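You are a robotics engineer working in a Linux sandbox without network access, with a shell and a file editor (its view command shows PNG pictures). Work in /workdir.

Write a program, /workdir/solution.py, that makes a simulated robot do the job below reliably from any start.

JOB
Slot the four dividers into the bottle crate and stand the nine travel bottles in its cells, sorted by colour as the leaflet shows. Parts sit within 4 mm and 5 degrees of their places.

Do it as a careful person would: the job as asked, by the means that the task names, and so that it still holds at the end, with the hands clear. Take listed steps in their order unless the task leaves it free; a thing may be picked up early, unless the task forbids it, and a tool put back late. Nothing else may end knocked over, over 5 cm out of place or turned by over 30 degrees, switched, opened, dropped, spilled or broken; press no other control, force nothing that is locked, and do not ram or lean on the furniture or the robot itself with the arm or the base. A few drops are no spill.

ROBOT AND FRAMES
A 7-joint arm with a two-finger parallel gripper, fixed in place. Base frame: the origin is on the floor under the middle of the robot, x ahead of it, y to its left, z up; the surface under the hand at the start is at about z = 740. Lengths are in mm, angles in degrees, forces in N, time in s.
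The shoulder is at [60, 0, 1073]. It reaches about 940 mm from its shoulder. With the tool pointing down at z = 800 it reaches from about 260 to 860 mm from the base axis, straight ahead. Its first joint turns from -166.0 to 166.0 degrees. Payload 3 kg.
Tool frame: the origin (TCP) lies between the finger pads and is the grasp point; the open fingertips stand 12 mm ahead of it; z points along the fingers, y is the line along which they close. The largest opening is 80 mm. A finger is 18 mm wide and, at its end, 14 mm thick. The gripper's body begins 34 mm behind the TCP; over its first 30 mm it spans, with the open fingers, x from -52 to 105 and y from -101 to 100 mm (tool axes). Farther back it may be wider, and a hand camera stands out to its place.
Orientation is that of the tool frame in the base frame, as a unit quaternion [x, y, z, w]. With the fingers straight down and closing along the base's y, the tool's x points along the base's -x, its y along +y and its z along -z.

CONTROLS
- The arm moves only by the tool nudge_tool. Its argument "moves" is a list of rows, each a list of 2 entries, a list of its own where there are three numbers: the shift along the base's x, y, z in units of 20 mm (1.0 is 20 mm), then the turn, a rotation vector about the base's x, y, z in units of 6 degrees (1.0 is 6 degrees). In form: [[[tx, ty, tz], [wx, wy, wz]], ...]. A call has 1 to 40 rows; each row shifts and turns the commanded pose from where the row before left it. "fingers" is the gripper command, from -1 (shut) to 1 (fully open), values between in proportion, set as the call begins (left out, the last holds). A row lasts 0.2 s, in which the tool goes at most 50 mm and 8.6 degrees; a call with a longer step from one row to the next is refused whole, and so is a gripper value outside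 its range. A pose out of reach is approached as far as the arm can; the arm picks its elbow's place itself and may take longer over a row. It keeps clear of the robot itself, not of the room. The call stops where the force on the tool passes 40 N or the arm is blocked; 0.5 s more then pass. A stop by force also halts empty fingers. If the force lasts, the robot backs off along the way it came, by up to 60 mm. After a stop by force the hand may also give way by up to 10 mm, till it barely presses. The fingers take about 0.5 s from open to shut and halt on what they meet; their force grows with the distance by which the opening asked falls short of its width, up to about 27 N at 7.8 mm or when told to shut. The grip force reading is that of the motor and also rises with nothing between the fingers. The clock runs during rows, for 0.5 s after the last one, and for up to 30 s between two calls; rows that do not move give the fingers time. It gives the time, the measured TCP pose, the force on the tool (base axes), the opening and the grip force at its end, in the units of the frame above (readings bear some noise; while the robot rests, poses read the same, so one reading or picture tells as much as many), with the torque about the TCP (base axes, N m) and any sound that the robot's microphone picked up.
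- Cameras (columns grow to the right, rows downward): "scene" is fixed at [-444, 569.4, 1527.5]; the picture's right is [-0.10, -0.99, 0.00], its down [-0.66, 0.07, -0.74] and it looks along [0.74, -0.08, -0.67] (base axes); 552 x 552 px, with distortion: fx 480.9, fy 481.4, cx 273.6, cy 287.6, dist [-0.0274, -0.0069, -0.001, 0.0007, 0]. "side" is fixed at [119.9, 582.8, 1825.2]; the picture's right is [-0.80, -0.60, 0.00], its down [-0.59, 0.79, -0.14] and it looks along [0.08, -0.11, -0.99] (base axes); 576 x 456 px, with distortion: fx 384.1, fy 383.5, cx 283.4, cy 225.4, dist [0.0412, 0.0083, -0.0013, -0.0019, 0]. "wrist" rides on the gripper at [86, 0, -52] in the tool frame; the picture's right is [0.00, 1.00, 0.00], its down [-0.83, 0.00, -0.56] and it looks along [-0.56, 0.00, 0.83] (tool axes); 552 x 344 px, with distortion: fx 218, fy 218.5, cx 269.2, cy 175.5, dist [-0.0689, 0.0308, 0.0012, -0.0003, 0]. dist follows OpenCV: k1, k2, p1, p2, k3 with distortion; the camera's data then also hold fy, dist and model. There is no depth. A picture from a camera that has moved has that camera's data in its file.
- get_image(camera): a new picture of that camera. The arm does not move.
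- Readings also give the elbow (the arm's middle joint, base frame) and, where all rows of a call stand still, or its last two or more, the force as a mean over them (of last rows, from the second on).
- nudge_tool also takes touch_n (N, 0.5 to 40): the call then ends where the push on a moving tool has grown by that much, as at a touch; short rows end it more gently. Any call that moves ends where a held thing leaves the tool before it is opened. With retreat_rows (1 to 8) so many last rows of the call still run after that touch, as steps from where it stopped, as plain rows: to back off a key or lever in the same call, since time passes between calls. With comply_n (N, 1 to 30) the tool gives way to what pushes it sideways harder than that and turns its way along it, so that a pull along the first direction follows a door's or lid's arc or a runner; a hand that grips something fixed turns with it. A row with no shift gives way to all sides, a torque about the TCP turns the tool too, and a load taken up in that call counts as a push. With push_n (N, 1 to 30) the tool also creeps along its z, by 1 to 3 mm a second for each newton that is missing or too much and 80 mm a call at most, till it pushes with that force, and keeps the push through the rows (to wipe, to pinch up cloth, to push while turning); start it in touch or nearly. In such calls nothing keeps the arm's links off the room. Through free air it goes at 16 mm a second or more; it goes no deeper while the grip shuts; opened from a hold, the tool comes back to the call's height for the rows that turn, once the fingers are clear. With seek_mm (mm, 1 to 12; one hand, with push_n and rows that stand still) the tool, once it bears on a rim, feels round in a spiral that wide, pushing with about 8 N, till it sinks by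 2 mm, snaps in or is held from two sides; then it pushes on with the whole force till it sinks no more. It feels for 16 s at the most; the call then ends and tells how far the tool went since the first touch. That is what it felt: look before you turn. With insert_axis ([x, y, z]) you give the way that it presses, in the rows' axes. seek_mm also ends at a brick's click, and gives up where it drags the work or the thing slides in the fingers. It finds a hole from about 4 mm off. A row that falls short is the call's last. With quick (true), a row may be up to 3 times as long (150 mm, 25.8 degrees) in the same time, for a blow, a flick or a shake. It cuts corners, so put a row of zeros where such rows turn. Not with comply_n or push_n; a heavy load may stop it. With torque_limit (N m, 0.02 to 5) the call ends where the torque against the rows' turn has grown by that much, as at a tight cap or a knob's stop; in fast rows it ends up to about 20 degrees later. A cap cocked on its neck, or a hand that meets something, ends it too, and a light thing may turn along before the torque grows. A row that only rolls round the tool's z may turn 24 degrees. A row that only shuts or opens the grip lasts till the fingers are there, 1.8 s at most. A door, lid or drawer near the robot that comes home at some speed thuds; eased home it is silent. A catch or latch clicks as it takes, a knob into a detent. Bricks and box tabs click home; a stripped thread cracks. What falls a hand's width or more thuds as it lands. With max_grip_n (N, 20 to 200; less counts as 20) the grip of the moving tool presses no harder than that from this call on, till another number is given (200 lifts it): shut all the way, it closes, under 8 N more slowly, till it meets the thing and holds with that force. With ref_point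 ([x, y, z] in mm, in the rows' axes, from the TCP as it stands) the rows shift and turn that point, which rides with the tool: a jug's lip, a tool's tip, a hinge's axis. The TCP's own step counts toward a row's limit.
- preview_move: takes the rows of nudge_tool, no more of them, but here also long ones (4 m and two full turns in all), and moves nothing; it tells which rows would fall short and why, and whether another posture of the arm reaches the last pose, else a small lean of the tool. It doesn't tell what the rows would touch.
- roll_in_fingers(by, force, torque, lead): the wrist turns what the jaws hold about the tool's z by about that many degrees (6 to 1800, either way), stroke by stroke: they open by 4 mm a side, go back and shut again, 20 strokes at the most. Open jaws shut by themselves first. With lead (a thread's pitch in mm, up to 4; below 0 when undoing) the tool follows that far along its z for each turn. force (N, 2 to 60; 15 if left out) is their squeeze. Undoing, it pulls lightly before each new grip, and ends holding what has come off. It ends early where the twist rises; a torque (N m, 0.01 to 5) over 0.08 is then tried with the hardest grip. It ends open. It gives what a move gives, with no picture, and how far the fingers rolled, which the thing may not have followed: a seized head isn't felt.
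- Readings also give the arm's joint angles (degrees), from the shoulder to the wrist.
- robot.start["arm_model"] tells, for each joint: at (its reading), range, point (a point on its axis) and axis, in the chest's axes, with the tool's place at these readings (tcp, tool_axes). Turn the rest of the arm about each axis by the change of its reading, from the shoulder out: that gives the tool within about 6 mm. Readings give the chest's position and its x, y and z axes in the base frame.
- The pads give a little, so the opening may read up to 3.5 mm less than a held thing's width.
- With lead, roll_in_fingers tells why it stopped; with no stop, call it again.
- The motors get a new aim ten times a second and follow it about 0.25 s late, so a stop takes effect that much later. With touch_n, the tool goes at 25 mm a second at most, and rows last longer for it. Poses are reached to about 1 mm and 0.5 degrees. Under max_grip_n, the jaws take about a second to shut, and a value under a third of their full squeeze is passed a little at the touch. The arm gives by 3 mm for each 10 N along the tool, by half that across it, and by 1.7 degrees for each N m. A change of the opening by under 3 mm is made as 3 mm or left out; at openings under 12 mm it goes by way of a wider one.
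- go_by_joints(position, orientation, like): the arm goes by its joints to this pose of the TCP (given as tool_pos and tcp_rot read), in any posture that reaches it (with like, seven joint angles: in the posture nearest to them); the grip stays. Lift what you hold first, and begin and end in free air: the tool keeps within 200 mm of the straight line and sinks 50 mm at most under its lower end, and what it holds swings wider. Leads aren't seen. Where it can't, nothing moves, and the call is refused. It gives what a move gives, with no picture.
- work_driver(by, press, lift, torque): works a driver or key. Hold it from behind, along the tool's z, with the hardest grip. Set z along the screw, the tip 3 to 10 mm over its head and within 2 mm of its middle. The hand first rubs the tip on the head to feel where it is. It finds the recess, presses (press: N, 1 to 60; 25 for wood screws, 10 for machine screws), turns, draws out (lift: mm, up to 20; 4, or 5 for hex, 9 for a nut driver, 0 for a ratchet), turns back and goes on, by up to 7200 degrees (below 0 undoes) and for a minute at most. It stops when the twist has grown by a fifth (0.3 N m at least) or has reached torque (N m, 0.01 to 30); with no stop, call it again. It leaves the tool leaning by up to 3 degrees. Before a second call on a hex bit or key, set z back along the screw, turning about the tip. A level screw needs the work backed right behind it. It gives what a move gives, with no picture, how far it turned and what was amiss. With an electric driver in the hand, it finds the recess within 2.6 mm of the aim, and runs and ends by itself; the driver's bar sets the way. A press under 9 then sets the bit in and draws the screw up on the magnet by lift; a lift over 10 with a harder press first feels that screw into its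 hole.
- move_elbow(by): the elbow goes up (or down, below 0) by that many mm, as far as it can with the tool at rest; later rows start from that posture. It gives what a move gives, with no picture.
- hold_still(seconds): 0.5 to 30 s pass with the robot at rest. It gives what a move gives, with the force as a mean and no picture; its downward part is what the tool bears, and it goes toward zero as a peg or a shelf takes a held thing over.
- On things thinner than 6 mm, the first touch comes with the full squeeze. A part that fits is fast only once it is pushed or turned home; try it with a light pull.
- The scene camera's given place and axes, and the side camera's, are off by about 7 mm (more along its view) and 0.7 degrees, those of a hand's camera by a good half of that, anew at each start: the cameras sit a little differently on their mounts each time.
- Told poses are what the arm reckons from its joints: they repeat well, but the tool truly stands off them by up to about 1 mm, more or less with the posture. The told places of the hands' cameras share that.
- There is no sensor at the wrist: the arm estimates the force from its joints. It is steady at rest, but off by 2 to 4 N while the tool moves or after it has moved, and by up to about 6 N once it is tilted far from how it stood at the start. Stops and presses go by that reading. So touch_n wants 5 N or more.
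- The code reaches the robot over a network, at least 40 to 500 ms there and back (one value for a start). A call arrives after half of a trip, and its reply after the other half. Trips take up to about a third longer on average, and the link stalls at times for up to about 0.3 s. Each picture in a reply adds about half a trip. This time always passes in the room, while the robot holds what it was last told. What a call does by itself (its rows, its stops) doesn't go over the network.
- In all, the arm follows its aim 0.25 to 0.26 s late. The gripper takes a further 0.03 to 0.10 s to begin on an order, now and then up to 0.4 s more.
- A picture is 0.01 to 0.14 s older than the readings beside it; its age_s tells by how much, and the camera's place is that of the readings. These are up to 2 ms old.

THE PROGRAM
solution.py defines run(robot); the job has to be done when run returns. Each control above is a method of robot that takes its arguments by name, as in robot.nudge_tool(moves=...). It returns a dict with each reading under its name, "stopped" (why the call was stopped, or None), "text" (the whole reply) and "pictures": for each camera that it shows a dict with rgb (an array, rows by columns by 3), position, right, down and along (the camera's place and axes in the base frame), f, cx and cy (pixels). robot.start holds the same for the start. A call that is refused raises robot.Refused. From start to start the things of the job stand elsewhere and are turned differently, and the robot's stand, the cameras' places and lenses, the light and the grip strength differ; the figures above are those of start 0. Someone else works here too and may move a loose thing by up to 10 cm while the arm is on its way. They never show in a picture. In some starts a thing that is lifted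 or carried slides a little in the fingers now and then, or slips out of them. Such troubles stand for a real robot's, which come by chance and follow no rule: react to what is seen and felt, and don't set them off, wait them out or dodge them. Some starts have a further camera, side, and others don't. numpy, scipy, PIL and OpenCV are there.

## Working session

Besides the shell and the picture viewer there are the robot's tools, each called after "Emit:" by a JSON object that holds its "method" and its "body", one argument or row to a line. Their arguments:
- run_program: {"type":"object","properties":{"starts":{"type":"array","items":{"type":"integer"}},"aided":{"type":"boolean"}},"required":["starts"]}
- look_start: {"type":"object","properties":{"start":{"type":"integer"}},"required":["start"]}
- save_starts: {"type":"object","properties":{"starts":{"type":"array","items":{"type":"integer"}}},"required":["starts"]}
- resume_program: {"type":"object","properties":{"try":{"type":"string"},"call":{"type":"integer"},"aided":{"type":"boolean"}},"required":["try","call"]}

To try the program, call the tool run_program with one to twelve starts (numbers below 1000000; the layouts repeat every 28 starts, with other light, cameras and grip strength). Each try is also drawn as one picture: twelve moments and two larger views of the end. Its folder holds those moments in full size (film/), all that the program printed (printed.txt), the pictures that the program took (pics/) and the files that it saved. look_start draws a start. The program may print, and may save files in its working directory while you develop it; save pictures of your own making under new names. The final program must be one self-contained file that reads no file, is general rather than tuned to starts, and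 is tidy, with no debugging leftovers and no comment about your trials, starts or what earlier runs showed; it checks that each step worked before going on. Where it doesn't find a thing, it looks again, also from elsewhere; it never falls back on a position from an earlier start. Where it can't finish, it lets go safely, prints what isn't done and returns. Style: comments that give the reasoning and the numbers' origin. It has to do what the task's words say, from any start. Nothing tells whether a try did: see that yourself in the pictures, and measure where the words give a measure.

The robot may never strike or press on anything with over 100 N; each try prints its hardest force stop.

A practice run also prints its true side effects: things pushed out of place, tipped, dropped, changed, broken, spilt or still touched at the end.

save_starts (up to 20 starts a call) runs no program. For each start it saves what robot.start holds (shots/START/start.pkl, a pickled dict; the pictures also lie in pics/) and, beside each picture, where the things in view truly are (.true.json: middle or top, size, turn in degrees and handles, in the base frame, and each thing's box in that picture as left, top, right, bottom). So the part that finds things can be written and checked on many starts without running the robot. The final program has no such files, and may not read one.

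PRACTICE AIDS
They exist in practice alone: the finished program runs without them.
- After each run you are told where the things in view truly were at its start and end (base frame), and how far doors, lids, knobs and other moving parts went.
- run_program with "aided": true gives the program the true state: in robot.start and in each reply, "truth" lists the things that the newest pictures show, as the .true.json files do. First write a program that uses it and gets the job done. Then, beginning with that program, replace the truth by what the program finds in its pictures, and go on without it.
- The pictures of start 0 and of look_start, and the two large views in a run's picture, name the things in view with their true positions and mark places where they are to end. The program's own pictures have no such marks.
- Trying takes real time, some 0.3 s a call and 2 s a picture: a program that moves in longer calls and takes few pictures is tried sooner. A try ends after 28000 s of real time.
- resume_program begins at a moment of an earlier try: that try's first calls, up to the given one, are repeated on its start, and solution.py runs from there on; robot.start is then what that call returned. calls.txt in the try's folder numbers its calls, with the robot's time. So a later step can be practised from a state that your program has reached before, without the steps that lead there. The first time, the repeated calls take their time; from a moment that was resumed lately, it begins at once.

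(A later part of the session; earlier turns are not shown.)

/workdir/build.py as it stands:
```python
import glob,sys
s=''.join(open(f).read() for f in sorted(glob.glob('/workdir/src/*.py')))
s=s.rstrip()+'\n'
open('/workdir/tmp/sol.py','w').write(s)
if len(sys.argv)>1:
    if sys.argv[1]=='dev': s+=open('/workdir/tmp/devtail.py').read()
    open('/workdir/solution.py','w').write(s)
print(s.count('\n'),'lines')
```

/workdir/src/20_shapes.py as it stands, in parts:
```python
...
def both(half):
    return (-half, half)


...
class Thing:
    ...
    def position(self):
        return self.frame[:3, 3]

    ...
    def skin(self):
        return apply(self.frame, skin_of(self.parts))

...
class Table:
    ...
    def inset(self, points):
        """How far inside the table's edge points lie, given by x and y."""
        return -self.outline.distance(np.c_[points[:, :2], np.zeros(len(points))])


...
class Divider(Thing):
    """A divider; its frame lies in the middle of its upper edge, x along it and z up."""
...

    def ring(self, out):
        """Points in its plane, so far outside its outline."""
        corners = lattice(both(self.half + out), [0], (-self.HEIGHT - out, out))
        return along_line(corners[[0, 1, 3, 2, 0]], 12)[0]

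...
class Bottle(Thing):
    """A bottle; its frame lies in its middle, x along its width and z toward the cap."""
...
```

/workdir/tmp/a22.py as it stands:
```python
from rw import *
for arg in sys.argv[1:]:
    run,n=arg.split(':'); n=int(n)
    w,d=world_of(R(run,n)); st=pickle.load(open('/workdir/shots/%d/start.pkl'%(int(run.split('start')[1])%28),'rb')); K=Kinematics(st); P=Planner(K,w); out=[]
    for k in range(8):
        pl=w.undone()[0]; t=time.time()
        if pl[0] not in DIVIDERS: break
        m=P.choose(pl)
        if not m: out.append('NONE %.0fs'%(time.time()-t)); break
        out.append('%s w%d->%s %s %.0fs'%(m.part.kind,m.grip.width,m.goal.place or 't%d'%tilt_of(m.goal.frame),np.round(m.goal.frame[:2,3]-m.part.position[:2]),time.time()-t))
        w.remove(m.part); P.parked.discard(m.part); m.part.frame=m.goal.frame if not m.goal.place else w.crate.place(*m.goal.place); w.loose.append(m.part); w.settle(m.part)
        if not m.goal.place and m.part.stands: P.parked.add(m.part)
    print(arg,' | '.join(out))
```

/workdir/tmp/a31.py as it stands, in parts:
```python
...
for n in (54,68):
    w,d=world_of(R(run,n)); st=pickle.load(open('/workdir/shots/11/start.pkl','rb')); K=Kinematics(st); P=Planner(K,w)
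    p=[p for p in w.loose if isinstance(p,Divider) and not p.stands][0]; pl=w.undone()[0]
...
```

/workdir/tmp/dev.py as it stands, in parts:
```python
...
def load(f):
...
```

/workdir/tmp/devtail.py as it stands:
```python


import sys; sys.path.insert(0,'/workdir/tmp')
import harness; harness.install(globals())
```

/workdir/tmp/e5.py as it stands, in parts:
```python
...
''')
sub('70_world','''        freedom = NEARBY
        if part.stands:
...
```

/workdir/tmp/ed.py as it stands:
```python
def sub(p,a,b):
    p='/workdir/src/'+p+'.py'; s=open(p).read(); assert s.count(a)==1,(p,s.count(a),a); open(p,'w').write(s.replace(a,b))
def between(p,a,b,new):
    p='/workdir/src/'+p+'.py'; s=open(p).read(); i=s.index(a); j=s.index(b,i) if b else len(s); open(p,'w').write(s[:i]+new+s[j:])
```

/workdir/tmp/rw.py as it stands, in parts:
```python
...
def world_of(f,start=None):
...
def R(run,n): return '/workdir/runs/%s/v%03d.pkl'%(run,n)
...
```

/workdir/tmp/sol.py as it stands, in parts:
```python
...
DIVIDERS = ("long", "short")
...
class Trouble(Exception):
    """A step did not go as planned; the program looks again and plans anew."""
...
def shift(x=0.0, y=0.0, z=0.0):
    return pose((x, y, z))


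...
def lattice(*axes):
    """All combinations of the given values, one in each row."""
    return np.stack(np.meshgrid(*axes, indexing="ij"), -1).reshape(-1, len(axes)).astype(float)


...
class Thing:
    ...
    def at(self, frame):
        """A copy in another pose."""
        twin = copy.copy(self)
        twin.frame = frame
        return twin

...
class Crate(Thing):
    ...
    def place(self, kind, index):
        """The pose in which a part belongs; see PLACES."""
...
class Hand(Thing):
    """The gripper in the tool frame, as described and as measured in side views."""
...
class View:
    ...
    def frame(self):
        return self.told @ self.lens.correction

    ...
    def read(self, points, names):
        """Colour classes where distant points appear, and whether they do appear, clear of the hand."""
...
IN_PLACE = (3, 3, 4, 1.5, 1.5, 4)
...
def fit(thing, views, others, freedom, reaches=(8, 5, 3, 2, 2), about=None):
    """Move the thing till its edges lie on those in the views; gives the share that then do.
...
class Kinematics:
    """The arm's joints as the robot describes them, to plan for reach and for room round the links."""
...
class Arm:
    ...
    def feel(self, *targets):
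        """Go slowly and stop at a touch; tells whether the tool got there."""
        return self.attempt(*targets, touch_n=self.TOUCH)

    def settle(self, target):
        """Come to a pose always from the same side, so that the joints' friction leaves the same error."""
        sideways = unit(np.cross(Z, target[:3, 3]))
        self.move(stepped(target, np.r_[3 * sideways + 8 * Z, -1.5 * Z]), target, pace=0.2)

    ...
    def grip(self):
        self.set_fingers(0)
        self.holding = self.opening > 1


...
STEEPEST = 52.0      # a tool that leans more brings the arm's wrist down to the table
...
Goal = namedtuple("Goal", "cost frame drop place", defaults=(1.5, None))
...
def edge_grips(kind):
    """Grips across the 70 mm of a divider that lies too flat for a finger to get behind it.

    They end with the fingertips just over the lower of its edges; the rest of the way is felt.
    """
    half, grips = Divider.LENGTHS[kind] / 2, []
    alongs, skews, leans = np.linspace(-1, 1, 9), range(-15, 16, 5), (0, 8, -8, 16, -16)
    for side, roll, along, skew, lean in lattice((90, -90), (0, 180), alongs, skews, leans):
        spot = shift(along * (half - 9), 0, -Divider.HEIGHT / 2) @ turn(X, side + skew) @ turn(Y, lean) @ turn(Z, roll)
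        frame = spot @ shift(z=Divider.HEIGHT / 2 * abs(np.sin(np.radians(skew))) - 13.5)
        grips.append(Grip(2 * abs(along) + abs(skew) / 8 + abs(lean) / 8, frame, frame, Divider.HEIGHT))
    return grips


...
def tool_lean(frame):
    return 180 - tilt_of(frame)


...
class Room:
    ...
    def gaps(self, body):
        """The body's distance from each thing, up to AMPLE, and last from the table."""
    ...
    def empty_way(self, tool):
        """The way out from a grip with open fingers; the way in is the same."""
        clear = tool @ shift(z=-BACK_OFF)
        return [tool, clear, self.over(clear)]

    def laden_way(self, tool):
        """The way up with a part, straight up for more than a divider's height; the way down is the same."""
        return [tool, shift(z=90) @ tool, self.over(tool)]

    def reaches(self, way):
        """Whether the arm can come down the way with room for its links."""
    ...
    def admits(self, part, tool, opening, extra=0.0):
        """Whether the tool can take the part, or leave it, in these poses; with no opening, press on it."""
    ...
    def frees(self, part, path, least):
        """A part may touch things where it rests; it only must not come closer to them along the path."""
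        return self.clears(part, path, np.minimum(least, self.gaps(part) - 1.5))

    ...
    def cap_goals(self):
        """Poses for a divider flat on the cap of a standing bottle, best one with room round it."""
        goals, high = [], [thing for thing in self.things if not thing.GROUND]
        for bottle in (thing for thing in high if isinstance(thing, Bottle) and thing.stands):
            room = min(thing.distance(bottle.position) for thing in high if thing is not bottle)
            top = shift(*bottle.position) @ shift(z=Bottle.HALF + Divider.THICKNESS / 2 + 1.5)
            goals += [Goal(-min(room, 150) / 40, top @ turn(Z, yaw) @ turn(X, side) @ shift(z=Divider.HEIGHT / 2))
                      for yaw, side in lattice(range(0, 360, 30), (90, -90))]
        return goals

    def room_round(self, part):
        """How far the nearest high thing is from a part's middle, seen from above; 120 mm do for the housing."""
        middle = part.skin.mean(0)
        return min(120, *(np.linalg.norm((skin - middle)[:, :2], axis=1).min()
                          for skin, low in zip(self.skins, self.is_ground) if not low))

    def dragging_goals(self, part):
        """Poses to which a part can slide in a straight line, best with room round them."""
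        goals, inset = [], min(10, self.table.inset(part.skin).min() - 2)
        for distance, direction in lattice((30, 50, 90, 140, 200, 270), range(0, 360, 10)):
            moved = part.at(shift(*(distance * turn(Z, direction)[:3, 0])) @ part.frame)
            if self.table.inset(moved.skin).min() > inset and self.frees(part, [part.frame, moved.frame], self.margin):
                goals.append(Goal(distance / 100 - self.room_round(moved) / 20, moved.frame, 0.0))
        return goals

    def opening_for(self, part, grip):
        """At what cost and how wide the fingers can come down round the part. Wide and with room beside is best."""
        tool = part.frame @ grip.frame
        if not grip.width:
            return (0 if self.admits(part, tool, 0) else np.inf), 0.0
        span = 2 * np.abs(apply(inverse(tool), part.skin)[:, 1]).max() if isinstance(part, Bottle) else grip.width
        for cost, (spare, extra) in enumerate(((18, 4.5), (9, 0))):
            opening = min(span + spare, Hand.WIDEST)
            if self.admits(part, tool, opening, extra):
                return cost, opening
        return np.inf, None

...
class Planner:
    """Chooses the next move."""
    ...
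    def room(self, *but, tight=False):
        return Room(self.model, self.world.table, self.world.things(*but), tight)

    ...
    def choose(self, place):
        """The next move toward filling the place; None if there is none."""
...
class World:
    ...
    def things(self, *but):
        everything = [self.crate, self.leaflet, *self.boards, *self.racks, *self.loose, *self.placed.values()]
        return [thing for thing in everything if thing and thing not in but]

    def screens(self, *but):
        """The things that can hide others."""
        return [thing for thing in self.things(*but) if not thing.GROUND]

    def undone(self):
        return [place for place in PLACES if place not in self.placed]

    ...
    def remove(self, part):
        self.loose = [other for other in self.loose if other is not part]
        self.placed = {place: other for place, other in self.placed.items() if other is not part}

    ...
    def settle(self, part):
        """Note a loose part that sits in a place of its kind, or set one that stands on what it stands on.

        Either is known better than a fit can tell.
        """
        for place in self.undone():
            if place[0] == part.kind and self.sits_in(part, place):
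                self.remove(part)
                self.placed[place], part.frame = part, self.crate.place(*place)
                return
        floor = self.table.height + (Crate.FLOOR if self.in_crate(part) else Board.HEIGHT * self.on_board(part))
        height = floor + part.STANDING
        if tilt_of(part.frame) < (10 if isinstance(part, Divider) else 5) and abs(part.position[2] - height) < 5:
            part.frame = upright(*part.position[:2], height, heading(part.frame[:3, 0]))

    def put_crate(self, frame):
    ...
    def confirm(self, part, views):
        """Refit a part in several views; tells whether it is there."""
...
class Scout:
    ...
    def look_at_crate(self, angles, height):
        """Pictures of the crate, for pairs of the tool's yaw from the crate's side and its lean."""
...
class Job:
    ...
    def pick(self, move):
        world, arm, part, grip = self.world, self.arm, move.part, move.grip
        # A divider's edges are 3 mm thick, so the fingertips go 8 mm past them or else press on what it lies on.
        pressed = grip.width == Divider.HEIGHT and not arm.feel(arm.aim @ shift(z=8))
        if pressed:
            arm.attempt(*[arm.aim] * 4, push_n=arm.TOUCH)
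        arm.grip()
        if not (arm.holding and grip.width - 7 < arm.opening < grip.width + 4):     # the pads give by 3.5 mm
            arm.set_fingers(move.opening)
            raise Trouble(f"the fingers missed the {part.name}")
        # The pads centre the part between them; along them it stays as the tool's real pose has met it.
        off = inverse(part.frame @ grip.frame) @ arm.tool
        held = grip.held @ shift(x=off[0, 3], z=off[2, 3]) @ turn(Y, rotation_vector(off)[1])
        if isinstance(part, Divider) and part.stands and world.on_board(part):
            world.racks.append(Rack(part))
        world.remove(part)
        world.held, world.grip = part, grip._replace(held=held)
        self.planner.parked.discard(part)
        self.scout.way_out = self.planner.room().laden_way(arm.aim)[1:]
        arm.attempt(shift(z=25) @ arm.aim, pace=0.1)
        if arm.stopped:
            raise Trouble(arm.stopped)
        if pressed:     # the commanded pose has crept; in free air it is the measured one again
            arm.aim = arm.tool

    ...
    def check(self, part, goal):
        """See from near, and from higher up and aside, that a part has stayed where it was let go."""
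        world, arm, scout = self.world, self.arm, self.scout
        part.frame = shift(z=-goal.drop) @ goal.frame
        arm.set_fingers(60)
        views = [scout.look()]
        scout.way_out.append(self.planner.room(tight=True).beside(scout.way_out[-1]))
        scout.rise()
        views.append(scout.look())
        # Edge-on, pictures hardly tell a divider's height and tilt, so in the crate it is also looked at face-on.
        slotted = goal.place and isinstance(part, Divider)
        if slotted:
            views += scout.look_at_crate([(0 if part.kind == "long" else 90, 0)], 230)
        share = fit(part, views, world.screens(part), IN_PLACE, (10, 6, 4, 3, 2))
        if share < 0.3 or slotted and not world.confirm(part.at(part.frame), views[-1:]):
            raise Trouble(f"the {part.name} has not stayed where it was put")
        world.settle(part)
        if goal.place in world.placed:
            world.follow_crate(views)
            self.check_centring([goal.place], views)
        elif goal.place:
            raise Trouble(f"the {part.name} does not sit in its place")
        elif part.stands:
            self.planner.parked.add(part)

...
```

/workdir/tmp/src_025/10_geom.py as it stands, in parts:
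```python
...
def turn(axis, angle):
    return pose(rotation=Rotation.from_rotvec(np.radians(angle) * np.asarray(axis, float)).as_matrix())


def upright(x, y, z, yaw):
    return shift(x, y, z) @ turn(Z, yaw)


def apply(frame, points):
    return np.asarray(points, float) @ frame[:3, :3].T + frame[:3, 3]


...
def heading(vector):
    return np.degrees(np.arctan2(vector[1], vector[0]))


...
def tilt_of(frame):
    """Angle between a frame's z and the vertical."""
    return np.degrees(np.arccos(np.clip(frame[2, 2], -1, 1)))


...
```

```bash
cd /workdir/tmp && cat > plan.py <<'E'
from rw import *
def plan_view(w,extra=(),size=700):
    lo,hi=w.table.low-60,w.table.high+60; s=size/max(hi-lo); im=np.full((size,size,3),255,np.uint8)
    px=lambda p:np.c_[(hi[1]-p[:,1])*s,(hi[0]-p[:,0])*s].round().astype(np.int32)
    g=lattice(np.arange(lo[0],hi[0],1/s),np.arange(lo[1],hi[1],4/s)); g=g[w.table.inset(g)>0]
    for x,y in px(g): im[min(y,size-1),min(x,size-1)]=(150,200,150)
    for t in w.things():
        c=(0,0,255) if isinstance(t,Divider) else (200,0,0) if isinstance(t,Bottle) else (0,100,150)
        cv2.polylines(im,[cv2.convexHull(px(t.skin))],True,c,1)
    for t in extra: cv2.polylines(im,[cv2.convexHull(px(t.skin))],True,(255,0,255),1)
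    for r in (300,550,800): cv2.circle(im,tuple(px(np.array([[60.,0]]))[0].tolist()),int(r*s),(180,180,180),1)
    return im
if __name__=='__main__':
    cv2.imwrite('a.png',np.hstack([plan_view(world_of(R(a.split(':')[0],int(a.split(':')[1])))[0]) for a in sys.argv[1:]]))
E
python3 plan.py 028_start431:68; cd ..; grep -n "class Hand" -A45 src/20_shapes.py; grep -n "class Leaflet" -A25 src/20_shapes.py;  grep -n "class Table" -A22 src/20_shapes.py
```

```text
314:class Hand(Thing):
315-    """The gripper in the tool frame, as described and as measured in side views."""
316-
317-    WIDEST = 80.0
318-    CAMERA = (86, 0, -52)
319-    HOUSING = box(both(21), both(101), (-112, -34))
320-    REST = (box((-53, -21), both(22), (-84, -44)),       # the box on the housing's back
321-            box((74, 108), both(16), (-82, -42)),        # the camera
322-            box((21, 80), both(8), (-100, -64)),         # its bracket
323-            box(both(45), both(45), (-260, -100)),       # the wrist
324-            box(both(45), (-90, -45), (-152, -108)))     # its handle
325-
326-    def __init__(self, frame, opening, whole=True):
327-        """Unless `whole`, only the parts that the wrist camera can see."""
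328-        super().__init__(frame)
329-        self.fingers = finger_parts(round(opening))
330-        self.parts = self.fingers + (self.HOUSING,) + (self.REST if whole else ())
331-
332-
153:class Leaflet(Thing):
154-    """The leaflet's stand; its frame lies in the middle of the sheet's foot, y to the back."""
155-
156-    HALF, RUN, HEIGHT = 210.0, 150.0, 265.0
157-    SHEET = np.array([(-HALF, 0, 0), (HALF, 0, 0), (HALF, RUN, HEIGHT), (-HALF, RUN, HEIGHT)])
158-    parts = (Convex(np.vstack([SHEET, lattice(both(HALF + 3), (-5, 188), [0])])),)     # with its base plate
159-    colour = "neutral"
160-
161-    def edges(self, eye, spacing):
162-        return [(*outline_of(self.SHEET, eye, 2 * spacing), self.colour)]
163-
164-
165-class Crate(Thing):
166-    """The crate; its frame lies in the middle of its underside, with the label toward -y.
167-
168-    All sizes were measured in pictures. The grooves lie half a pitch to either side of the
169-    middle, and the cells a whole pitch apart.
170-    """
171-
172-    HALF_X, HALF_Y, HEIGHT, WALL, FLOOR = 100.8, 69.3, 54.0, 10.8, 9.0
173-    PITCH_X, PITCH_Y, GROOVE_WIDTH = 61.0, 40.0, 4.4
174-    OUTSIDE = box(both(HALF_X), both(HALF_Y), (0, HEIGHT))
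175-    parts = (box((HALF_X - WALL, HALF_X), both(HALF_Y), (0, HEIGHT)),
176-             box((-HALF_X, WALL - HALF_X), both(HALF_Y), (0, HEIGHT)),
177-             box(both(HALF_X), (HALF_Y - WALL, HALF_Y), (0, HEIGHT)),
178-             box(both(HALF_X), (-HALF_Y, WALL - HALF_Y), (0, HEIGHT)),
128:class Table:
129-    """As much of the table top as was seen."""
130-
131-    def __init__(self, points):
132-        self.height = NOMINAL_TABLE
133-        self.low, self.high = points[:, :2].min(0), points[:, :2].max(0)
134-        ring = points[ConvexHull(points[:, :2]).vertices, :2]
135-        self.outline = Convex([(x, y, z) for x, y in ring for z in both(1e4)])
136-
137-    def inset(self, points):
138-        """How far inside the table's edge points lie, given by x and y."""
139-        return -self.outline.distance(np.c_[points[:, :2], np.zeros(len(points))])
140-
141-
142-class Board(Thing):
143-    """A parts board; its frame lies in the middle of its underside."""
144-
145-    HALF, HEIGHT, GROUND = 128.0, 8.0, True
146-    parts = (box(both(HALF), both(HALF), (0, HEIGHT)),)
147-    colour = "board"
148-
149-    def bears(self, part):
150-        return self.distance(np.r_[part.position[:2], self.position[2] + 1]) < 0
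```

View /workdir/tmp/a.png

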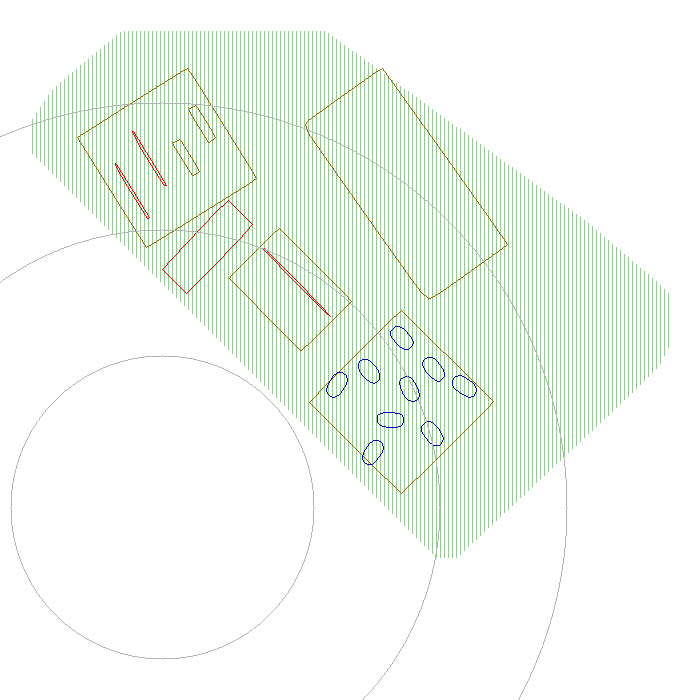

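```bash
cd /workdir/tmp && cat > a33.py <<'E'
from rw import *
from plan import plan_view
run='028_start431'
w,d=world_of(R(run,54)); st=pickle.load(open('/workdir/shots/11/start.pkl','rb')); K=Kinematics(st); P=Planner(K,w)
p=[p for p in w.loose if isinstance(p,Divider) and not p.stands][0]; room=P.room(p)
q=p.at(shift(107,-90,0)@p.frame)
for g in sorted(edge_grips('long'),key=lambda g:g.cost)[:60]:
    tool=q.frame@g.frame
    if tool_lean(tool)>STEEPEST: continue
    h=Hand(tool,80); G=room.gaps(h)
    print(round(g.cost,2),tool[:3,3].round(),[(type(t).__name__,round(float(x),1)) for t,x in zip(room.things+[w.table],G) if x<4],room.reaches(room.empty_way(tool)),room.reaches(room.laden_way(tool)),room.admits(q,tool,80))
cv2.imwrite('a.png',plan_view(w,[q]))
E
python3 a33.py
```

```text
0.0 [ 680. -224.  755.] [('Board', -3.3), ('Table', 1.4)] True True False
0.0 [ 680. -224.  755.] [('Board', -3.3), ('Table', 1.4)] True True False
0.5 [ 664. -210.  755.] [('Board', -3.3), ('Table', 1.5)] True True False
0.5 [ 695. -239.  755.] [('Table', 1.3)] True True False
0.5 [ 664. -210.  755.] [('Board', -3.3), ('Table', 1.5)] True True False
0.5 [ 695. -239.  755.] [('Table', 1.3)] True True False
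0.62 [ 680. -224.  752.] [('Board', -3.3), ('Table', -6.3)] True True False
0.62 [ 679. -225.  752.] [('Board', -3.2), ('Table', -2.2)] True True False
0.62 [ 680. -224.  752.] [('Board', -3.3), ('Table', -6.3)] True True False
0.62 [ 679. -225.  752.] [('Board', -3.2), ('Table', -2.2)] True True False
1.0 [ 649. -195.  755.] [('Crate', -5.4), ('Board', 1.7), ('Table', 1.6)] True True False
1.0 [ 678. -223.  755.] [('Board', -3.4), ('Table', 0.3)] True True False
1.0 [ 681. -226.  755.] [('Board', -2.8), ('Table', 0.2)] True True False
1.0 [ 711. -254.  755.] [('Leaflet', 2.0), ('Table', 1.3)] True True False
1.0 [ 649. -195.  755.] [('Crate', -5.4), ('Board', 1.7), ('Table', 1.6)] True True False
1.0 [ 678. -223.  755.] [('Board', -3.4), ('Table', 0.3)] True True False
1.0 [ 681. -226.  755.] [('Board', -2.8), ('Table', 0.2)] True True False
1.0 [ 711. -254.  755.] [('Table', 1.3)] True True False
1.12 [ 665. -209.  752.] [('Board', -3.4), ('Table', -6.2)] True True False
1.12 [ 664. -211.  752.] [('Board', -3.2), ('Table', -2.1)] True True False
1.12 [ 696. -238.  752.] [('Table', -6.4)] True True False
1.12 [ 694. -240.  752.] [('Table', -2.2)] True True False
1.12 [ 665. -209.  752.] [('Board', -3.4), ('Table', -6.2)] True True False
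1.12 [ 664. -211.  752.] [('Board', -3.2), ('Table', -2.1)] True True False
1.12 [ 696. -238.  752.] [('Table', -6.4)] True True False
1.12 [ 694. -240.  752.] [('Table', -2.2)] True True False
1.25 [ 680. -224.  749.] [('Board', -3.4), ('Table', -13.9)] True True False
1.25 [ 679. -226.  749.] [('Board', -3.1), ('Table', -9.8)] True True False
1.25 [ 680. -224.  749.] [('Board', -3.4), ('Table', -13.9)] True True False
1.25 [ 679. -226.  749.] [('Board', -3.1), ('Table', -9.8)] True True False
```

```bash
cd /workdir && cat tmp/ed.py; cat tmp/INJECT.off; echo; cat tmp/INJECT; grep -n "INJECT" -A32 tmp/harness.py | head -90; grep -n "def find_fallen_parts" -B60 -A50 src/40_find.py
```

```text
def sub(p,a,b):
    p='/workdir/src/'+p+'.py'; s=open(p).read(); assert s.count(a)==1,(p,s.count(a),a); open(p,'w').write(s.replace(a,b))
def between(p,a,b,new):
    p='/workdir/src/'+p+'.py'; s=open(p).read(); i=s.index(a); j=s.index(b,i) if b else len(s); open(p,'w').write(s[:i]+new+s[j:])
dict(which=[1,3,5,7],f=[0,0.1,0.25,0.5,0.75,0.9,1.0],low=110)

dict(which=(),f=[0.5],low=0)
87:    if os.path.exists('/workdir/tmp/INJECT'):
88:        cfg=eval(open('/workdir/tmp/INJECT').read()); carry0=Job.carry; choose0=Planner.choose; N=dict(n=0)
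89-        def carry(j,goal):
90-            if 'rng' not in N: N['rng']=np.random.default_rng(int(abs(j.world.crate.position[0])*1000))
91-            part=j.world.held; N['n']+=1
92-            if isinstance(part,G['Divider']) and N['n'] in cfg['which']:
93-                f=N['rng'].choice(cfg['f']); j.scout.rise(); a=j.arm.joints; b=j.arm.model.solve(j.planner.room().over(goal.frame@j.world.grip.held),slack=5)
94:                j.arm.travel(j.arm.model.chain(a+f*(b-a))[0]@G['shift'](z=float(N['rng'].uniform(0,cfg['low'])))); log('PRINT INJECT %.2f'%f)
95-                j.arm.set_fingers(20); raise G['Trouble']('injected')
96-            return carry0(j,goal)
97-        class Done(BaseException): pass
98-        Job.STEPS=24
99-        def choose(p,place):
100-            if place[0] not in G['DIVIDERS']: raise Done
101-            return choose0(p,place)
102-        Job.carry=carry; Planner.choose=choose; work0=Job.work
103-        def work(j):
104-            try: work0(j)
105-            except Done: pass
106-        Job.work=work
266-    if bottle:      # poses moved by a cap's length, or turned end for end, are easily mixed up
267-        guesses = [bottle.frame @ turn(X, flip) @ shift(z=along) for flip in (0, 180) for along in (0, -20, -10, 20)]
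268-        quality, bottle = best_bottle(views, guesses, colour, table, others)
269-    return quality, bottle
270-
271-
272-def slot_contrast(divider, views, others):
273-    """How much a divider's slots differ in brightness from the plate beside them, in the views that face it."""
274-    x, z = Divider.SLOTS[divider.kind]
275-    points = apply(divider.frame, lattice(np.add.outer(both(x), (0, -7, 7)).ravel(), [0], z + np.arange(-12, 13, 4)))
276-    contrasts = [0.0]
277-    for view in views:
278-        if abs(unit(view.eye - divider.position) @ divider.frame[:3, 1]) > 0.3:
279-            slot, *beside = poll([view], points, ["light"], others)["light"].reshape(2, 3, -1).swapaxes(0, 1)
280-            contrasts += list(np.abs(slot - beside).min(0)[np.min([slot, *beside], axis=0) > 0])
281-    return np.mean(contrasts)
282-
283-
284-def face_slots(divider, views, others):
285-    """Turn a fallen divider's frame the right way up, which only its slots tell. It rarely lands upside down."""
286-    twins = [divider, divider.at(divider.frame @ shift(z=-Divider.HEIGHT) @ turn(Y, 180))]
287-    divider.frame = max(twins, key=lambda twin: slot_contrast(twin, views, others) + 0.004 * twin.frame[2, 2]).frame
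288-
289-
290-def plate_quality(divider, views, others):
291-    """How well the views show grey inside a fallen divider's outline and none round it."""
292-    inner, outer = (poll(views, apply(divider.frame, divider.ring(out)), ["grey"], others)["grey"] for out in (-5, 5))
293-    return inner.mean() - outer.mean()
294-
295-
296-def locate_divider(views, spot, kind, table, others):
297-    """The fallen divider that best explains the grey at a spot, and before it its quality.
298-
299-    It can lie in any attitude, so a swarm of poses is drawn at random, and the best are bred with ever smaller changes.
300-    """
301-    cell, divider, random = 4.0, Divider(np.eye(4), kind), np.random.default_rng(0)
302-    plan, heights = Plan(spot[:2] - 150, spot[:2] + 151, cell), table.height + np.arange(-8, 150, cell)
303-    grey = plan.poll(views, heights, ["grey"], others)["grey"] * (heights > table.height - 5)
304-    corner, lift = np.r_[plan.low, heights[0]], Divider.HEIGHT / 2 * Z
305-
306-    def mean_grey(turns, places, out):
307-        points = np.einsum("nij,pj->inp", turns.as_matrix(), divider.ring(out) + lift) + (places - corner).T[..., None]
308-        return ndimage.map_coordinates(grey, points / cell, order=1).mean(1)
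309-
310-    best = (0.0, None)
311-    for slope in (10, 45):
312-        turns = Rotation.from_euler("xyz", random.normal((90, 0, 0), (slope, slope / 2, 180), (4000, 3)), degrees=True)
313-        places = random.normal(spot, (35, 35, 15), (4000, 3))
314-        for spread in (12, 9, 7, 5, 3, 2, 1, 0):
315-            parents = np.argsort(0.8 * mean_grey(turns, places, 6) - mean_grey(turns, places, -5))[:100].repeat(40)
316-            turns = Rotation.from_rotvec(random.normal(0, spread, (4000, 3)), degrees=True) * turns[parents]
317-            places = random.normal(places[parents], spread)
318-        found = divider.at(pose(places[0], turns[0].as_matrix()) @ shift(*lift))
319-        quality = fit(found, views, others, NEARBY, (6, 4, 3, 2, 2)) * ramp(plate_quality(found, views, others), 0, 0.5)
320-        if quality > best[0]:
321-            face_slots(found, views, others)
322-            best = (quality, found)
323-    return best
324-
325-
326:def find_fallen_parts(views, table, kinds, others):
327-    """Parts that lie or lean, one for each entry of `kinds`: dividers, or bottles of one colour.
328-
329-    Places where all views agree on their colour are tried, the clearest first.
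330-    """
331-    plan = Plan(table.low - 20, table.high + 20, 10.0)
332-    columns, heights = lattice(plan.xs, plan.ys), table.height + np.arange(15, 125, 15)
333-    if kinds[0] in DIVIDERS:
334-        locate, heat = locate_divider, plan.poll(views, heights - 10, ["grey"], others)["grey"] ** 2
335-    else:
336-        locate, heat = locate_bottle, np.clip(evidence(plan.poll(views, heights, CLASSES, others), kinds[0]), 0, None)
337-    heat = ndimage.gaussian_filter(heat, (1.2, 1.2, 0.7)).reshape(len(columns), -1)
338-    heat[table.inset(columns) < -30] = 0
339-    found, kinds = [], list(kinds)
340-    for _ in range(len(kinds) + 3):
341-        if heat.max() < 0.08 or not kinds:
342-            break
343-        column, level = np.unravel_index(heat.argmax(), heat.shape)
344-        spot, tried = np.r_[columns[column], heights[level]], columns[[column]]
345-        candidates = [locate(views, spot, kind, table, others + found) for kind in sorted(set(kinds))]
346-        quality, part = max(candidates, key=itemgetter(0))
347-        if quality > 0.4:
348-            found.append(part)
349-            kinds.remove(part.kind)
350-            tried = part.skin[:, :2]
351-        heat[np.linalg.norm(columns[:, None] - tried, axis=-1).min(1) < 30] = 0
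352-    return found
353-
```

```bash
cd /workdir && cp -r src tmp/src_028 && cat > tmp/e40.py <<'E'
from ed import *
sub('80_job','''        # Edge-on, pictures hardly tell a divider's height and tilt, so in the crate it is also looked at face-on.
        slotted = goal.place and isinstance(part, Divider)
        if slotted:
            views += scout.look_at_crate([(0 if part.kind == "long" else 90, 0)], 230)
        share = fit(part, views, world.screens(part), IN_PLACE, (10, 6, 4, 3, 2))
        if share < 0.3 or slotted and not world.confirm(part.at(part.frame), views[-1:]):
            raise Trouble(f"the {part.name} has not stayed where it was put")
''','''        screens = world.screens(part)
        stayed = fit(part, views, screens, IN_PLACE, (10, 6, 4, 3, 2)) > 0.3
        # Edge-on, pictures hardly tell a divider's height and tilt, so in the crate it is also looked at face-on.
        if stayed and goal.place and isinstance(part, Divider):
            for view in scout.look_at_crate([(0 if part.kind == "long" else 90, 0)], 230):
                stayed = fit(part, [view], screens, IN_PLACE, (6, 4, 3, 2)) > 0.6
        if not stayed:
            raise Trouble(f"the {part.name} has not stayed where it was put")
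''')
sub('80_job','''so the fingertips go 8 mm past them or else press on what it lies on.
        pressed = grip.width == Divider.HEIGHT and not arm.feel(arm.aim @ shift(z=8))''','''so the fingertips go well past them or else press on what it lies on.
        pressed = grip.width == Divider.HEIGHT and not arm.feel(arm.aim @ shift(z=10))''')
sub('60_plan','- 13.5)','- 15.5)')
sub('60_plan','They end with the fingertips just over the lower of its edges;','They end with the fingertips 2 mm over the lower of its edges;')
sub('60_plan','''            top = shift(*bottle.position) @ shift(z=Bottle.HALF + Divider.THICKNESS / 2 + 1.5)
            goals += [Goal(-min(room, 150) / 40, top @ turn(Z, yaw) @ turn(X, side) @ shift(z=Divider.HEIGHT / 2))
                      for yaw, side in lattice(range(0, 360, 30), (90, -90))]
''','''            goals += [Goal(-min(room, 150) / 40, Divider.flat_on(bottle.position + (Bottle.HALF + 1.5) * Z, yaw, side))
                      for yaw, side in lattice(range(0, 360, 30), both(1))]
''')
sub('20_shapes','''    def ring(self, out):
        """Points in its plane''','''    @classmethod
    def flat_on(cls, point, yaw, side):
        """The frame of one that lies with its middle on a point, and that side (1 or -1) of its y up."""
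        return upright(*(point + cls.THICKNESS / 2 * Z), yaw) @ turn(X, 90 * side) @ shift(z=cls.HEIGHT / 2)

    def ring(self, out):
        """Points in its plane''')
sub('70_world','''or set one that stands on what it stands on.''','''or else set it square on what it stands or lies on.''')
sub('70_world','''        height = floor + part.STANDING
        if tilt_of(part.frame) < (10 if isinstance(part, Divider) else 5) and abs(part.position[2] - height) < 5:
            part.frame = upright(*part.position[:2], height, heading(part.frame[:3, 0]))
''','''        height, middle, yaw = floor + part.STANDING, part.skin.mean(0), heading(part.frame[:3, 0])
        if tilt_of(part.frame) < (10 if isinstance(part, Divider) else 5) and abs(part.position[2] - height) < 5:
            part.frame = upright(*part.position[:2], height, yaw)
        elif isinstance(part, Divider) and abs(part.frame[2, 1]) > np.cos(np.radians(5)) and middle[2] < floor + 4.5:
            part.frame = part.flat_on(np.r_[middle[:2], floor], yaw, np.sign(part.frame[2, 1]))
''')
between('60_plan','    def dragging_goals(','    def opening_for(','''    def dragging_goals(self, part):
        """Poses to which a part can slide in a straight line, best with room round them.

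        Its ends may stand out over the table's edge, but no point that the fingers may press on.
        """
        goals, spine = [], apply(part.frame, part.SPINE)
        inset = min(20, self.table.inset(spine).min() - 2)
        for distance, direction in lattice((30, 50, 90, 140, 200, 270), range(0, 360, 10)):
            step = distance * turn(Z, direction)[:3, 0]
            moved = part.at(shift(*step) @ part.frame)
            if self.table.inset(spine + step).min() > inset and self.frees(part, [part.frame, moved.frame], self.margin):
                goals.append(Goal(distance / 100 - self.room_round(moved) / 20, moved.frame, 0.0))
        return goals

''')
E
cd tmp && python3 e40.py && cd .. && python3 build.py dev && awk 'length>120' src/*.py; grep -n "SPINE" src/20_shapes.py; grep -n "def both" -A3 src/10_geom.py; cat tmp/dev.py | head -20
cd tmp; sed -i 's/w,d=world_of(R(run,n)); st=/w,d=world_of(R(run,n)); [w.settle(p) for p in list(w.loose)]; st=/' a22.py; python3 a22.py 028_start431:54 028_start431:68
```

```text
2420 lines
            if self.table.inset(spine + step).min() > inset and self.frees(part, [part.frame, moved.frame], self.margin):
220:    SPINE = lattice((0, 25, -25, 50, -50), [0], np.array((0, 22, -22)) - HEIGHT / 2)[np.r_[0, 3, 1, 2, 4:15]]
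279:    SPINE = lattice([0], [0], (0, 30, -30))
import sys,pickle,glob,time,json
sys.path.insert(0,'/workdir/tmp')
from sol import *
np.set_printoptions(precision=2,suppress=True,linewidth=170)
from mont import mont
def load(f):
    log=pickle.load(open(f,'rb')); lens=Lens(); views=[]; T={}
    for r in log:
        if 'wrist' not in r['pictures']: continue
        q=r['reading']; tool=pose(q['tool_pos'],Rotation.from_quat(q['tcp_rot']).as_matrix())
        h=Hand(tool,q['finger_gap'],False)
        v=View(r['pictures']['wrist'],lens,[h]); v.raw=r['pictures']['wrist']['rgb']; views.append(v)
        for t in r.get('truth',[]): T[(t['name'],tuple(t['centre']))]=t
    return lens,views,list(T.values())
def draw(v,things,scale=2,reach=None):
    im=cv2.resize(v.raw[:,:,::-1],None,fx=scale,fy=scale,interpolation=cv2.INTER_CUBIC)
    for t in things:
        pts,rates,off,cl,_=match_edges(t,v,things,reach or 2)
        for p,o,c in zip(v.project(pts)[0],off,cl):
            cv2.circle(im,tuple(int(round(x*8)) for x in (p+.5)*scale-.5),8,(0,255,0) if abs(o)<1 and c>.1 else (0,0,255),-1,cv2.LINE_AA,3)
028_start431:54 long w70->t89 [-122. -293.] 6s | long w3->('long', -1) [ 51. 217.] 0s | short w3->('short', 1) [-281. -301.] 0s | short w3->('short', -1) [-173. -293.] 0s
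028_start431:68 long w70->t89 [-124. -340.] 5s | long w3->('long', -1) [ 51. 217.] 0s | short w3->('short', 1) [-216. -334.] 0s | short w3->('short', -1) [-237. -258.] 0s
```

```bash
cd /workdir && python3 - <<'E'
import sys; sys.path.insert(0,'tmp')
from ed import *
sub('60_plan','''            step = distance * turn(Z, direction)[:3, 0]
            moved = part.at(shift(*step) @ part.frame)
            if self.table.inset(spine + step).min() > inset and self.frees(part, [part.frame, moved.frame], self.margin):
''','''            step = distance * turn(Z, direction)[:3, 0]
            moved, on_table = part.at(shift(*step) @ part.frame), self.table.inset(spine + step).min() > inset
            if on_table and self.frees(part, [part.frame, moved.frame], self.margin):
''')
E
python3 build.py dev; cat > tmp/mc.py <<'E'
"""mc.py first last : flat dividers at random places near the carry path; can the planner fetch them?"""
import os; os.environ['OMP_NUM_THREADS']=os.environ['OPENBLAS_NUM_THREADS']='1'
from rw import *
import re
from plan import plan_view
def cases():
    C={}
    for f in sorted(glob.glob('/workdir/runs/02[2-9]*/trace.txt')+glob.glob('/workdir/runs/017*/trace.txt')):
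        run=f.split('/')[-2]; L=open(f).read().splitlines(); mv=None
        for l in L:
            if 'SLIP' in l or 'slipped' in l or 'INJECT' in l: break
            m=re.search(r"MOVE \('(long|short)', (-?1)\) (long|short) \[(.*?)\] tilt [0-9] ",l)
            if m: mv=m
            h=re.search(r"held v(\d+)",l)
            if h and mv: C[(int(run.split('start')[1])%28,mv.group(1),int(mv.group(2)))]=(run,int(h.group(1)),np.array(mv.group(4).split(),float)); mv=None
    return C
def make(seed,C):
    rng=np.random.default_rng(seed); keys=sorted(C); key=keys[rng.integers(len(keys))]; run,n,src=C[key]
    w,d=world_of(R(run,n))
    if not w.table: return None
    st=pickle.load(open('/workdir/shots/%d/start.pkl'%key[0],'rb')); K=Kinematics(st); P=Planner(K,w)
    w.loose=[p for p in w.loose if p.position[2]<900]
    for p in list(w.loose): w.settle(p)
    for t in range(300):
        f=rng.uniform(0,1); a,b=src[:2]-[60,0],w.crate.position[:2]-[60,0]
        az=heading(a)+f*(heading(b)-heading(a)); r=(1-f)*min(np.linalg.norm(a),760)+f*np.linalg.norm(b)
        xy=np.array([60,0])+r*turn(Z,az)[:2,0]+rng.normal(0,55,2)
        p=Divider(Divider.flat_on(np.r_[xy,w.table.height],rng.uniform(0,360),rng.choice([1,-1])),key[1])
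        if w.table.inset(xy[None])[0]>15 and P.room().gaps(p)[:-1].min()>0.5: w.loose.append(p); return key,w,P,p
def chain(key,w,P,p):
    out=[]
    for k in range(7):
        pl=w.undone()[0]; t=time.time()
        if pl[0] not in DIVIDERS or p not in w.loose: return True,out
        m=P.choose(pl)
        if not m: return False,out
        if m.part is p or isinstance(m.part,Bottle): out.append('%s w%d c%.1f->%s %s %.0fs'%(m.part.kind,m.grip.width,m.grip.cost,m.goal.place or 't%d'%tilt_of(m.goal.frame),np.round(m.goal.frame[:2,3]-m.part.position[:2]),time.time()-t))
        w.remove(m.part); P.parked.discard(m.part); m.part.frame=m.goal.frame if not m.goal.place else w.crate.place(*m.goal.place); w.loose.append(m.part); w.settle(m.part)
        if not m.goal.place and m.part.stands: P.parked.add(m.part)
    return p not in w.loose,out
if __name__=='__main__':
    C=cases(); seeds=range(int(sys.argv[1]),int(sys.argv[2])) if sys.argv[1]!='s' else map(int,sys.argv[2:])
    for seed in seeds:
        c=make(seed,C)
        if not c: continue
        p0=c[3].at(c[3].frame); ok,out=chain(*c)
        print(seed,c[0],'ok' if ok else 'FAIL',' | '.join(out),flush=True)
        if not ok: cv2.imwrite('/workdir/tmp/mc_%d.png'%seed,plan_view(c[1],[p0],480))
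E
cd tmp; rm -f mc_*.png; (timeout 560 python3 mc.py 0 40 > mc0.txt 2>&1 &) ; timeout 560 python3 mc.py 40 80 > mc1.txt 2>&1; sleep 5; cat mc0.txt mc1.txt | cut -c1-200
```

```text
2420 lines
1 (13, 'short', -1) ok short w70 c2.0->t89 [434.  26.] 2s | short w3 c3.0->('short', -1) [-244.   38.] 0s
2 (24, 'short', -1) FAIL 
4 (21, 'long', -1) ok long w70 c3.5->t89 [ 219. -228.] 6s | long w3 c1.7->('long', -1) [-247.  -35.] 0s
5 (19, 'short', 1) ok short w70 c0.0->t89 [  -6. -315.] 4s | short w3 c3.0->('short', -1) [ 80. 156.] 0s
6 (13, 'long', -1) ok long w70 c4.0->t89 [  32. -258.] 12s | long w3 c3.7->('long', -1) [-74. 154.] 0s
7 (26, 'short', 1) ok short w0 c0.0->t89 [-23.  19.] 10s | short w70 c0.5->t89 [ 108. -512.] 7s | short w3 c3.0->('short', -1) [-193.  353.] 0s
8 (20, 'short', 1) ok short w70 c0.0->t89 [123. -96.] 8s | short w3 c3.0->('short', -1) [-165.  -39.] 0s
9 (12, 'short', -1) ok short w70 c1.5->t89 [ -40. -429.] 3s | short w3 c3.0->('short', -1) [-138.  428.] 0s
11 (2, 'short', 1) ok short w70 c0.5->t89 [  23. -400.] 2s | short w3 c3.0->('short', -1) [-60. 193.] 0s
12 (17, 'short', -1) ok short w70 c2.0->t89 [ 166. -252.] 6s | short w3 c3.0->('short', -1) [-121.  173.] 0s
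13 (25, 'short', 1) ok short w70 c0.0->t89 [ 120. -179.] 2s | short w3 c3.0->('short', -1) [-171.  -44.] 0s
15 (26, 'short', -1) ok short w70 c2.0->t89 [328. -59.] 9s | short w3 c3.0->('short', -1) [-195.   45.] 0s
17 (21, 'long', 1) ok long w70 c0.0->t89 [ 234. -162.] 6s | long w3 c1.7->('long', -1) [-247.  -35.] 0s
18 (25, 'short', -1) ok short w70 c0.0->t89 [384.  22.] 3s | short w3 c3.0->('short', -1) [-171.  -44.] 0s
19 (17, 'long', -1) ok long w70 c3.0->t89 [  86. -331.] 6s | long w3 c3.7->('long', -1) [-141.  142.] 0s
20 (25, 'short', -1) ok short w70 c0.0->t89 [326.  92.] 3s | short w3 c3.0->('short', -1) [-171.  -44.] 0s
21 (8, 'long', 1) ok long w70 c2.0->t89 [ -61. -512.] 5s | long w3 c4.3->('long', -1) [-44. 422.] 0s
22 (22, 'long', -1) ok long w70 c0.5->t89 [-326. -522.] 4s | long w3 c1.7->('long', -1) [130. 409.] 0s
23 (0, 'short', 1) ok short w0 c0.0->t89 [-58.  69.] 9s | short w70 c1.0->t89 [ 555. -177.] 2s | short w3 c3.0->('short', -1) [-365.  203.] 0s
24 (11, 'short', -1) ok short w70 c4.0->t89 [-166. -188.] 11s | short w3 c3.0->('short', -1) [ 87. 225.] 0s
26 (25, 'long', -1) ok long w70 c1.0->t89 [ 139. -165.] 5s | long w3 c1.7->('long', -1) [-163.  -80.] 0s
28 (19, 'short', 1) ok short w70 c0.5->t89 [-243. -225.] 2s | short w3 c3.0->('short', -1) [ 80. 156.] 0s
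29 (26, 'short', -1) ok short w70 c0.0->t89 [410. -93.] 6s | short w3 c3.0->('short', -1) [-195.   45.] 0s
30 (2, 'long', 1) ok long w70 c1.0->t89 [-125. -120.] 3s | long w3 c1.7->('long', -1) [-96. 185.] 0s
31 (15, 'long', 1) ok long w0 c0.0->t89 [16. 89.] 21s | long w70 c2.0->t89 [ -65. -202.] 6s | long w3 c1.7->('long', -1) [-55. 141.] 0s
32 (25, 'long', 1) ok long w70 c0.5->t89 [  85. -129.] 3s | long w3 c1.7->('long', -1) [-162.  -81.] 0s
33 (25, 'long', 1) ok long w70 c0.0->t89 [ 146. -144.] 5s | long w3 c1.7->('long', -1) [-162.  -81.] 0s
34 (1, 'long', 1) ok long w70 c2.0->t89 [ 209. -432.] 4s | long w3 c3.0->('long', -1) [-315.  261.] 0s
35 (2, 'long', -1) ok long w70 c4.0->t89 [ -90. -280.] 6s | long w3 c1.7->('long', -1) [-96. 185.] 0s
36 (11, 'short', -1) ok short w70 c0.0->t89 [ -93. -365.] 5s | short w3 c3.0->('short', -1) [ 87. 225.] 0s
38 (5, 'long', 1) ok long w70 c0.0->t89 [ 154. -575.] 4s | long w3 c1.7->('long', -1) [-216.  354.] 0s
39 (27, 'short', -1) ok short w0 c0.7->t89 [90.  0.] 14s | short w70 c1.0->t89 [  -5. -558.] 5s | short w3 c3.0->('short', -1) [-102.  452.] 0s
40 (15, 'short', -1) FAIL 
41 (19, 'short', 1) ok short w70 c3.0->t89 [-148. -233.] 7s | short w3 c3.0->('short', -1) [ 80. 156.] 0s
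42 (1, 'short', 1) ok short w70 c0.5->t89 [ 204. -452.] 4s | short w3 c3.0->('short', -1) [-323.  298.] 0s
43 (14, 'long', 1) ok long w0 c0.0->t89 [-10.  28.] 19s | long w70 c2.0->t89 [ 274. -388.] 8s | long w3 c3.0->('long', -1) [-322.  268.] 0s
44 (19, 'short', 1) ok short w70 c2.0->t89 [-165. -202.] 5s | short w3 c3.0->('short', -1) [ 80. 156.] 0s
45 (26, 'long', 1) ok long w70 c3.0->t89 [ 105. -149.] 7s | long w3 c3.7->('long', -1) [-200.   -4.] 0s
47 (2, 'long', -1) ok long w70 c0.5->t89 [-150. -163.] 3s | long w3 c1.7->('long', -1) [-96. 185.] 0s
48 (2, 'short', 1) FAIL 
49 (0, 'short', 1) ok short w70 c1.0->t89 [ 342. -334.] 7s | short w3 c3.0->('short', -1) [-365.  203.] 0s
50 (22, 'long', 1) ok long w70 c1.0->t89 [-339. -473.] 4s | long w3 c1.7->('long', -1) [130. 409.] 0s
51 (11, 'short', 1) ok short w70 c0.0->t89 [ -75. -400.] 3s | short w3 c3.0->('short', -1) [ 86. 225.] 0s
52 (27, 'long', -1) ok long w70 c2.0->t89 [ 123. -531.] 6s | long w3 c1.7->('long', -1) [-122.  421.] 0s
53 (21, 'short', 1) ok short w70 c2.0->t89 [ 213. -182.] 3s | short w3 c3.0->('short', -1) [-255.    1.] 0s
54 (8, 'short', -1) ok short w70 c2.0->t89 [ 194. -577.] 2s | short w3 c3.0->('short', -1) [-24. 453.] 0s
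55 (27, 'long', -1) ok long w70 c0.0->t89 [  18. -632.] 4s | long w3 c1.7->('long', -1) [-122.  421.] 0s
56 (11, 'long', 1) ok long w70 c0.0->t89 [-308. -252.] 4s | long w3 c3.7->('long', -1) [ 51. 218.] 0s
57 (1, 'long', 1) ok long w70 c0.0->t89 [ 221. -453.] 7s | long w3 c3.0->('long', -1) [-315.  261.] 0s
58 (14, 'long', 1) FAIL pink w30 c0.0->t0 [100. 191.] 8s
59 (22, 'long', 1) ok long w0 c0.0->t89 [-10.  28.] 11s | long w70 c0.5->t89 [-270. -505.] 6s | long w3 c1.7->('long', -1) [130. 409.] 0s
60 (3, 'short', -1) ok pink w30 c0.2->t0 [ 339. -282.] 21s | short w70 c1.0->t89 [ 214. -434.] 7s | short w3 c3.0->('short', -1) [-309.  294.] 0s
61 (12, 'short', -1) ok short w70 c2.0->t89 [ -30. -405.] 3s | short w3 c3.0->('short', -1) [-138.  428.] 0s
62 (13, 'long', -1) ok long w0 c0.0->t89 [58. 69.] 17s | long w70 c2.0->t89 [ 213. -193.] 6s | long w3 c1.7->('long', -1) [-237.    2.] 0s
63 (13, 'long', 1) ok long w0 c0.0->t89 [-15.  26.] 10s | long w70 c2.0->t89 [ 120. -183.] 3s | long w3 c1.7->('long', -1) [-236.    2.] 0s
65 (3, 'short', 1) ok short w70 c2.5->t89 [ 415. -314.] 12s | short w3 c3.0->('short', -1) [-309.  294.] 0s
66 (26, 'short', 1) ok short w70 c3.0->t89 [ 162. -147.] 11s | short w3 c3.0->('short', -1) [-195.   45.] 0s
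67 (22, 'long', 1) ok long w0 c0.0->t89 [-16.  89.] 15s | long w70 c0.5->t89 [-304. -496.] 3s | long w3 c1.7->('long', -1) [100. 426.] 0s
68 (13, 'short', 1) ok short w70 c1.5->t89 [ 186. -238.] 3s | short w3 c3.0->('short', -1) [-244.   38.] 0s
69 (1, 'long', -1) ok long w70 c0.0->t89 [ 206. -490.] 4s | long w3 c3.0->('long', -1) [-316.  262.] 0s
70 (19, 'long', 1) ok long w70 c0.0->t89 [-193. -282.] 4s | long w3 c1.7->('long', -1) [ 60. 126.] 0s
71 (26, 'short', 1) ok short w0 c0.0->t89 [-58.  69.] 15s | short w70 c0.0->t89 [350. -91.] 9s | short w3 c3.0->('short', -1) [-195.   45.] 0s
72 (26, 'short', 1) ok short w70 c0.0->t89 [ 369. -397.] 8s | short w3 c3.0->('short', -1) [-211.  358.] 0s
73 (24, 'long', -1) ok long w70 c2.0->t89 [ -10. -439.] 2s | long w3 c1.7->('long', -1) [-179.  420.] 0s
75 (19, 'short', 1) ok short w70 c2.0->t89 [-183. -242.] 6s | short w3 c3.0->('short', -1) [ 80. 156.] 0s
76 (15, 'short', -1) FAIL 
77 (1, 'long', 1) ok long w0 c0.0->t89 [23. 19.] 9s | long w70 c0.0->t89 [ 175. -453.] 4s | long w3 c3.0->('long', -1) [-315.  261.] 0s
78 (21, 'long', 1) ok long w70 c0.0->t89 [ 197. -193.] 4s | long w3 c1.7->('long', -1) [-247.  -35.] 0s
79 (2, 'long', 1) ok long w70 c0.5->t89 [ -73. -173.] 5s | long w3 c1.7->('long', -1) [-96. 185.] 0s
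```

```bash
cd /workdir/tmp && python3 -c "
import cv2,glob,numpy as np
F=sorted(glob.glob('mc_*.png')); I=[cv2.putText(cv2.imread(f),f,(5,20),0,.6,(0,0,0),1) for f in F]; I+=[I[0]*0]*(-len(I)%3)
cv2.imwrite('a.png',np.vstack([np.hstack(I[i:i+3]) for i in range(0,len(I),3)]))"
```

```text
(no output)
```

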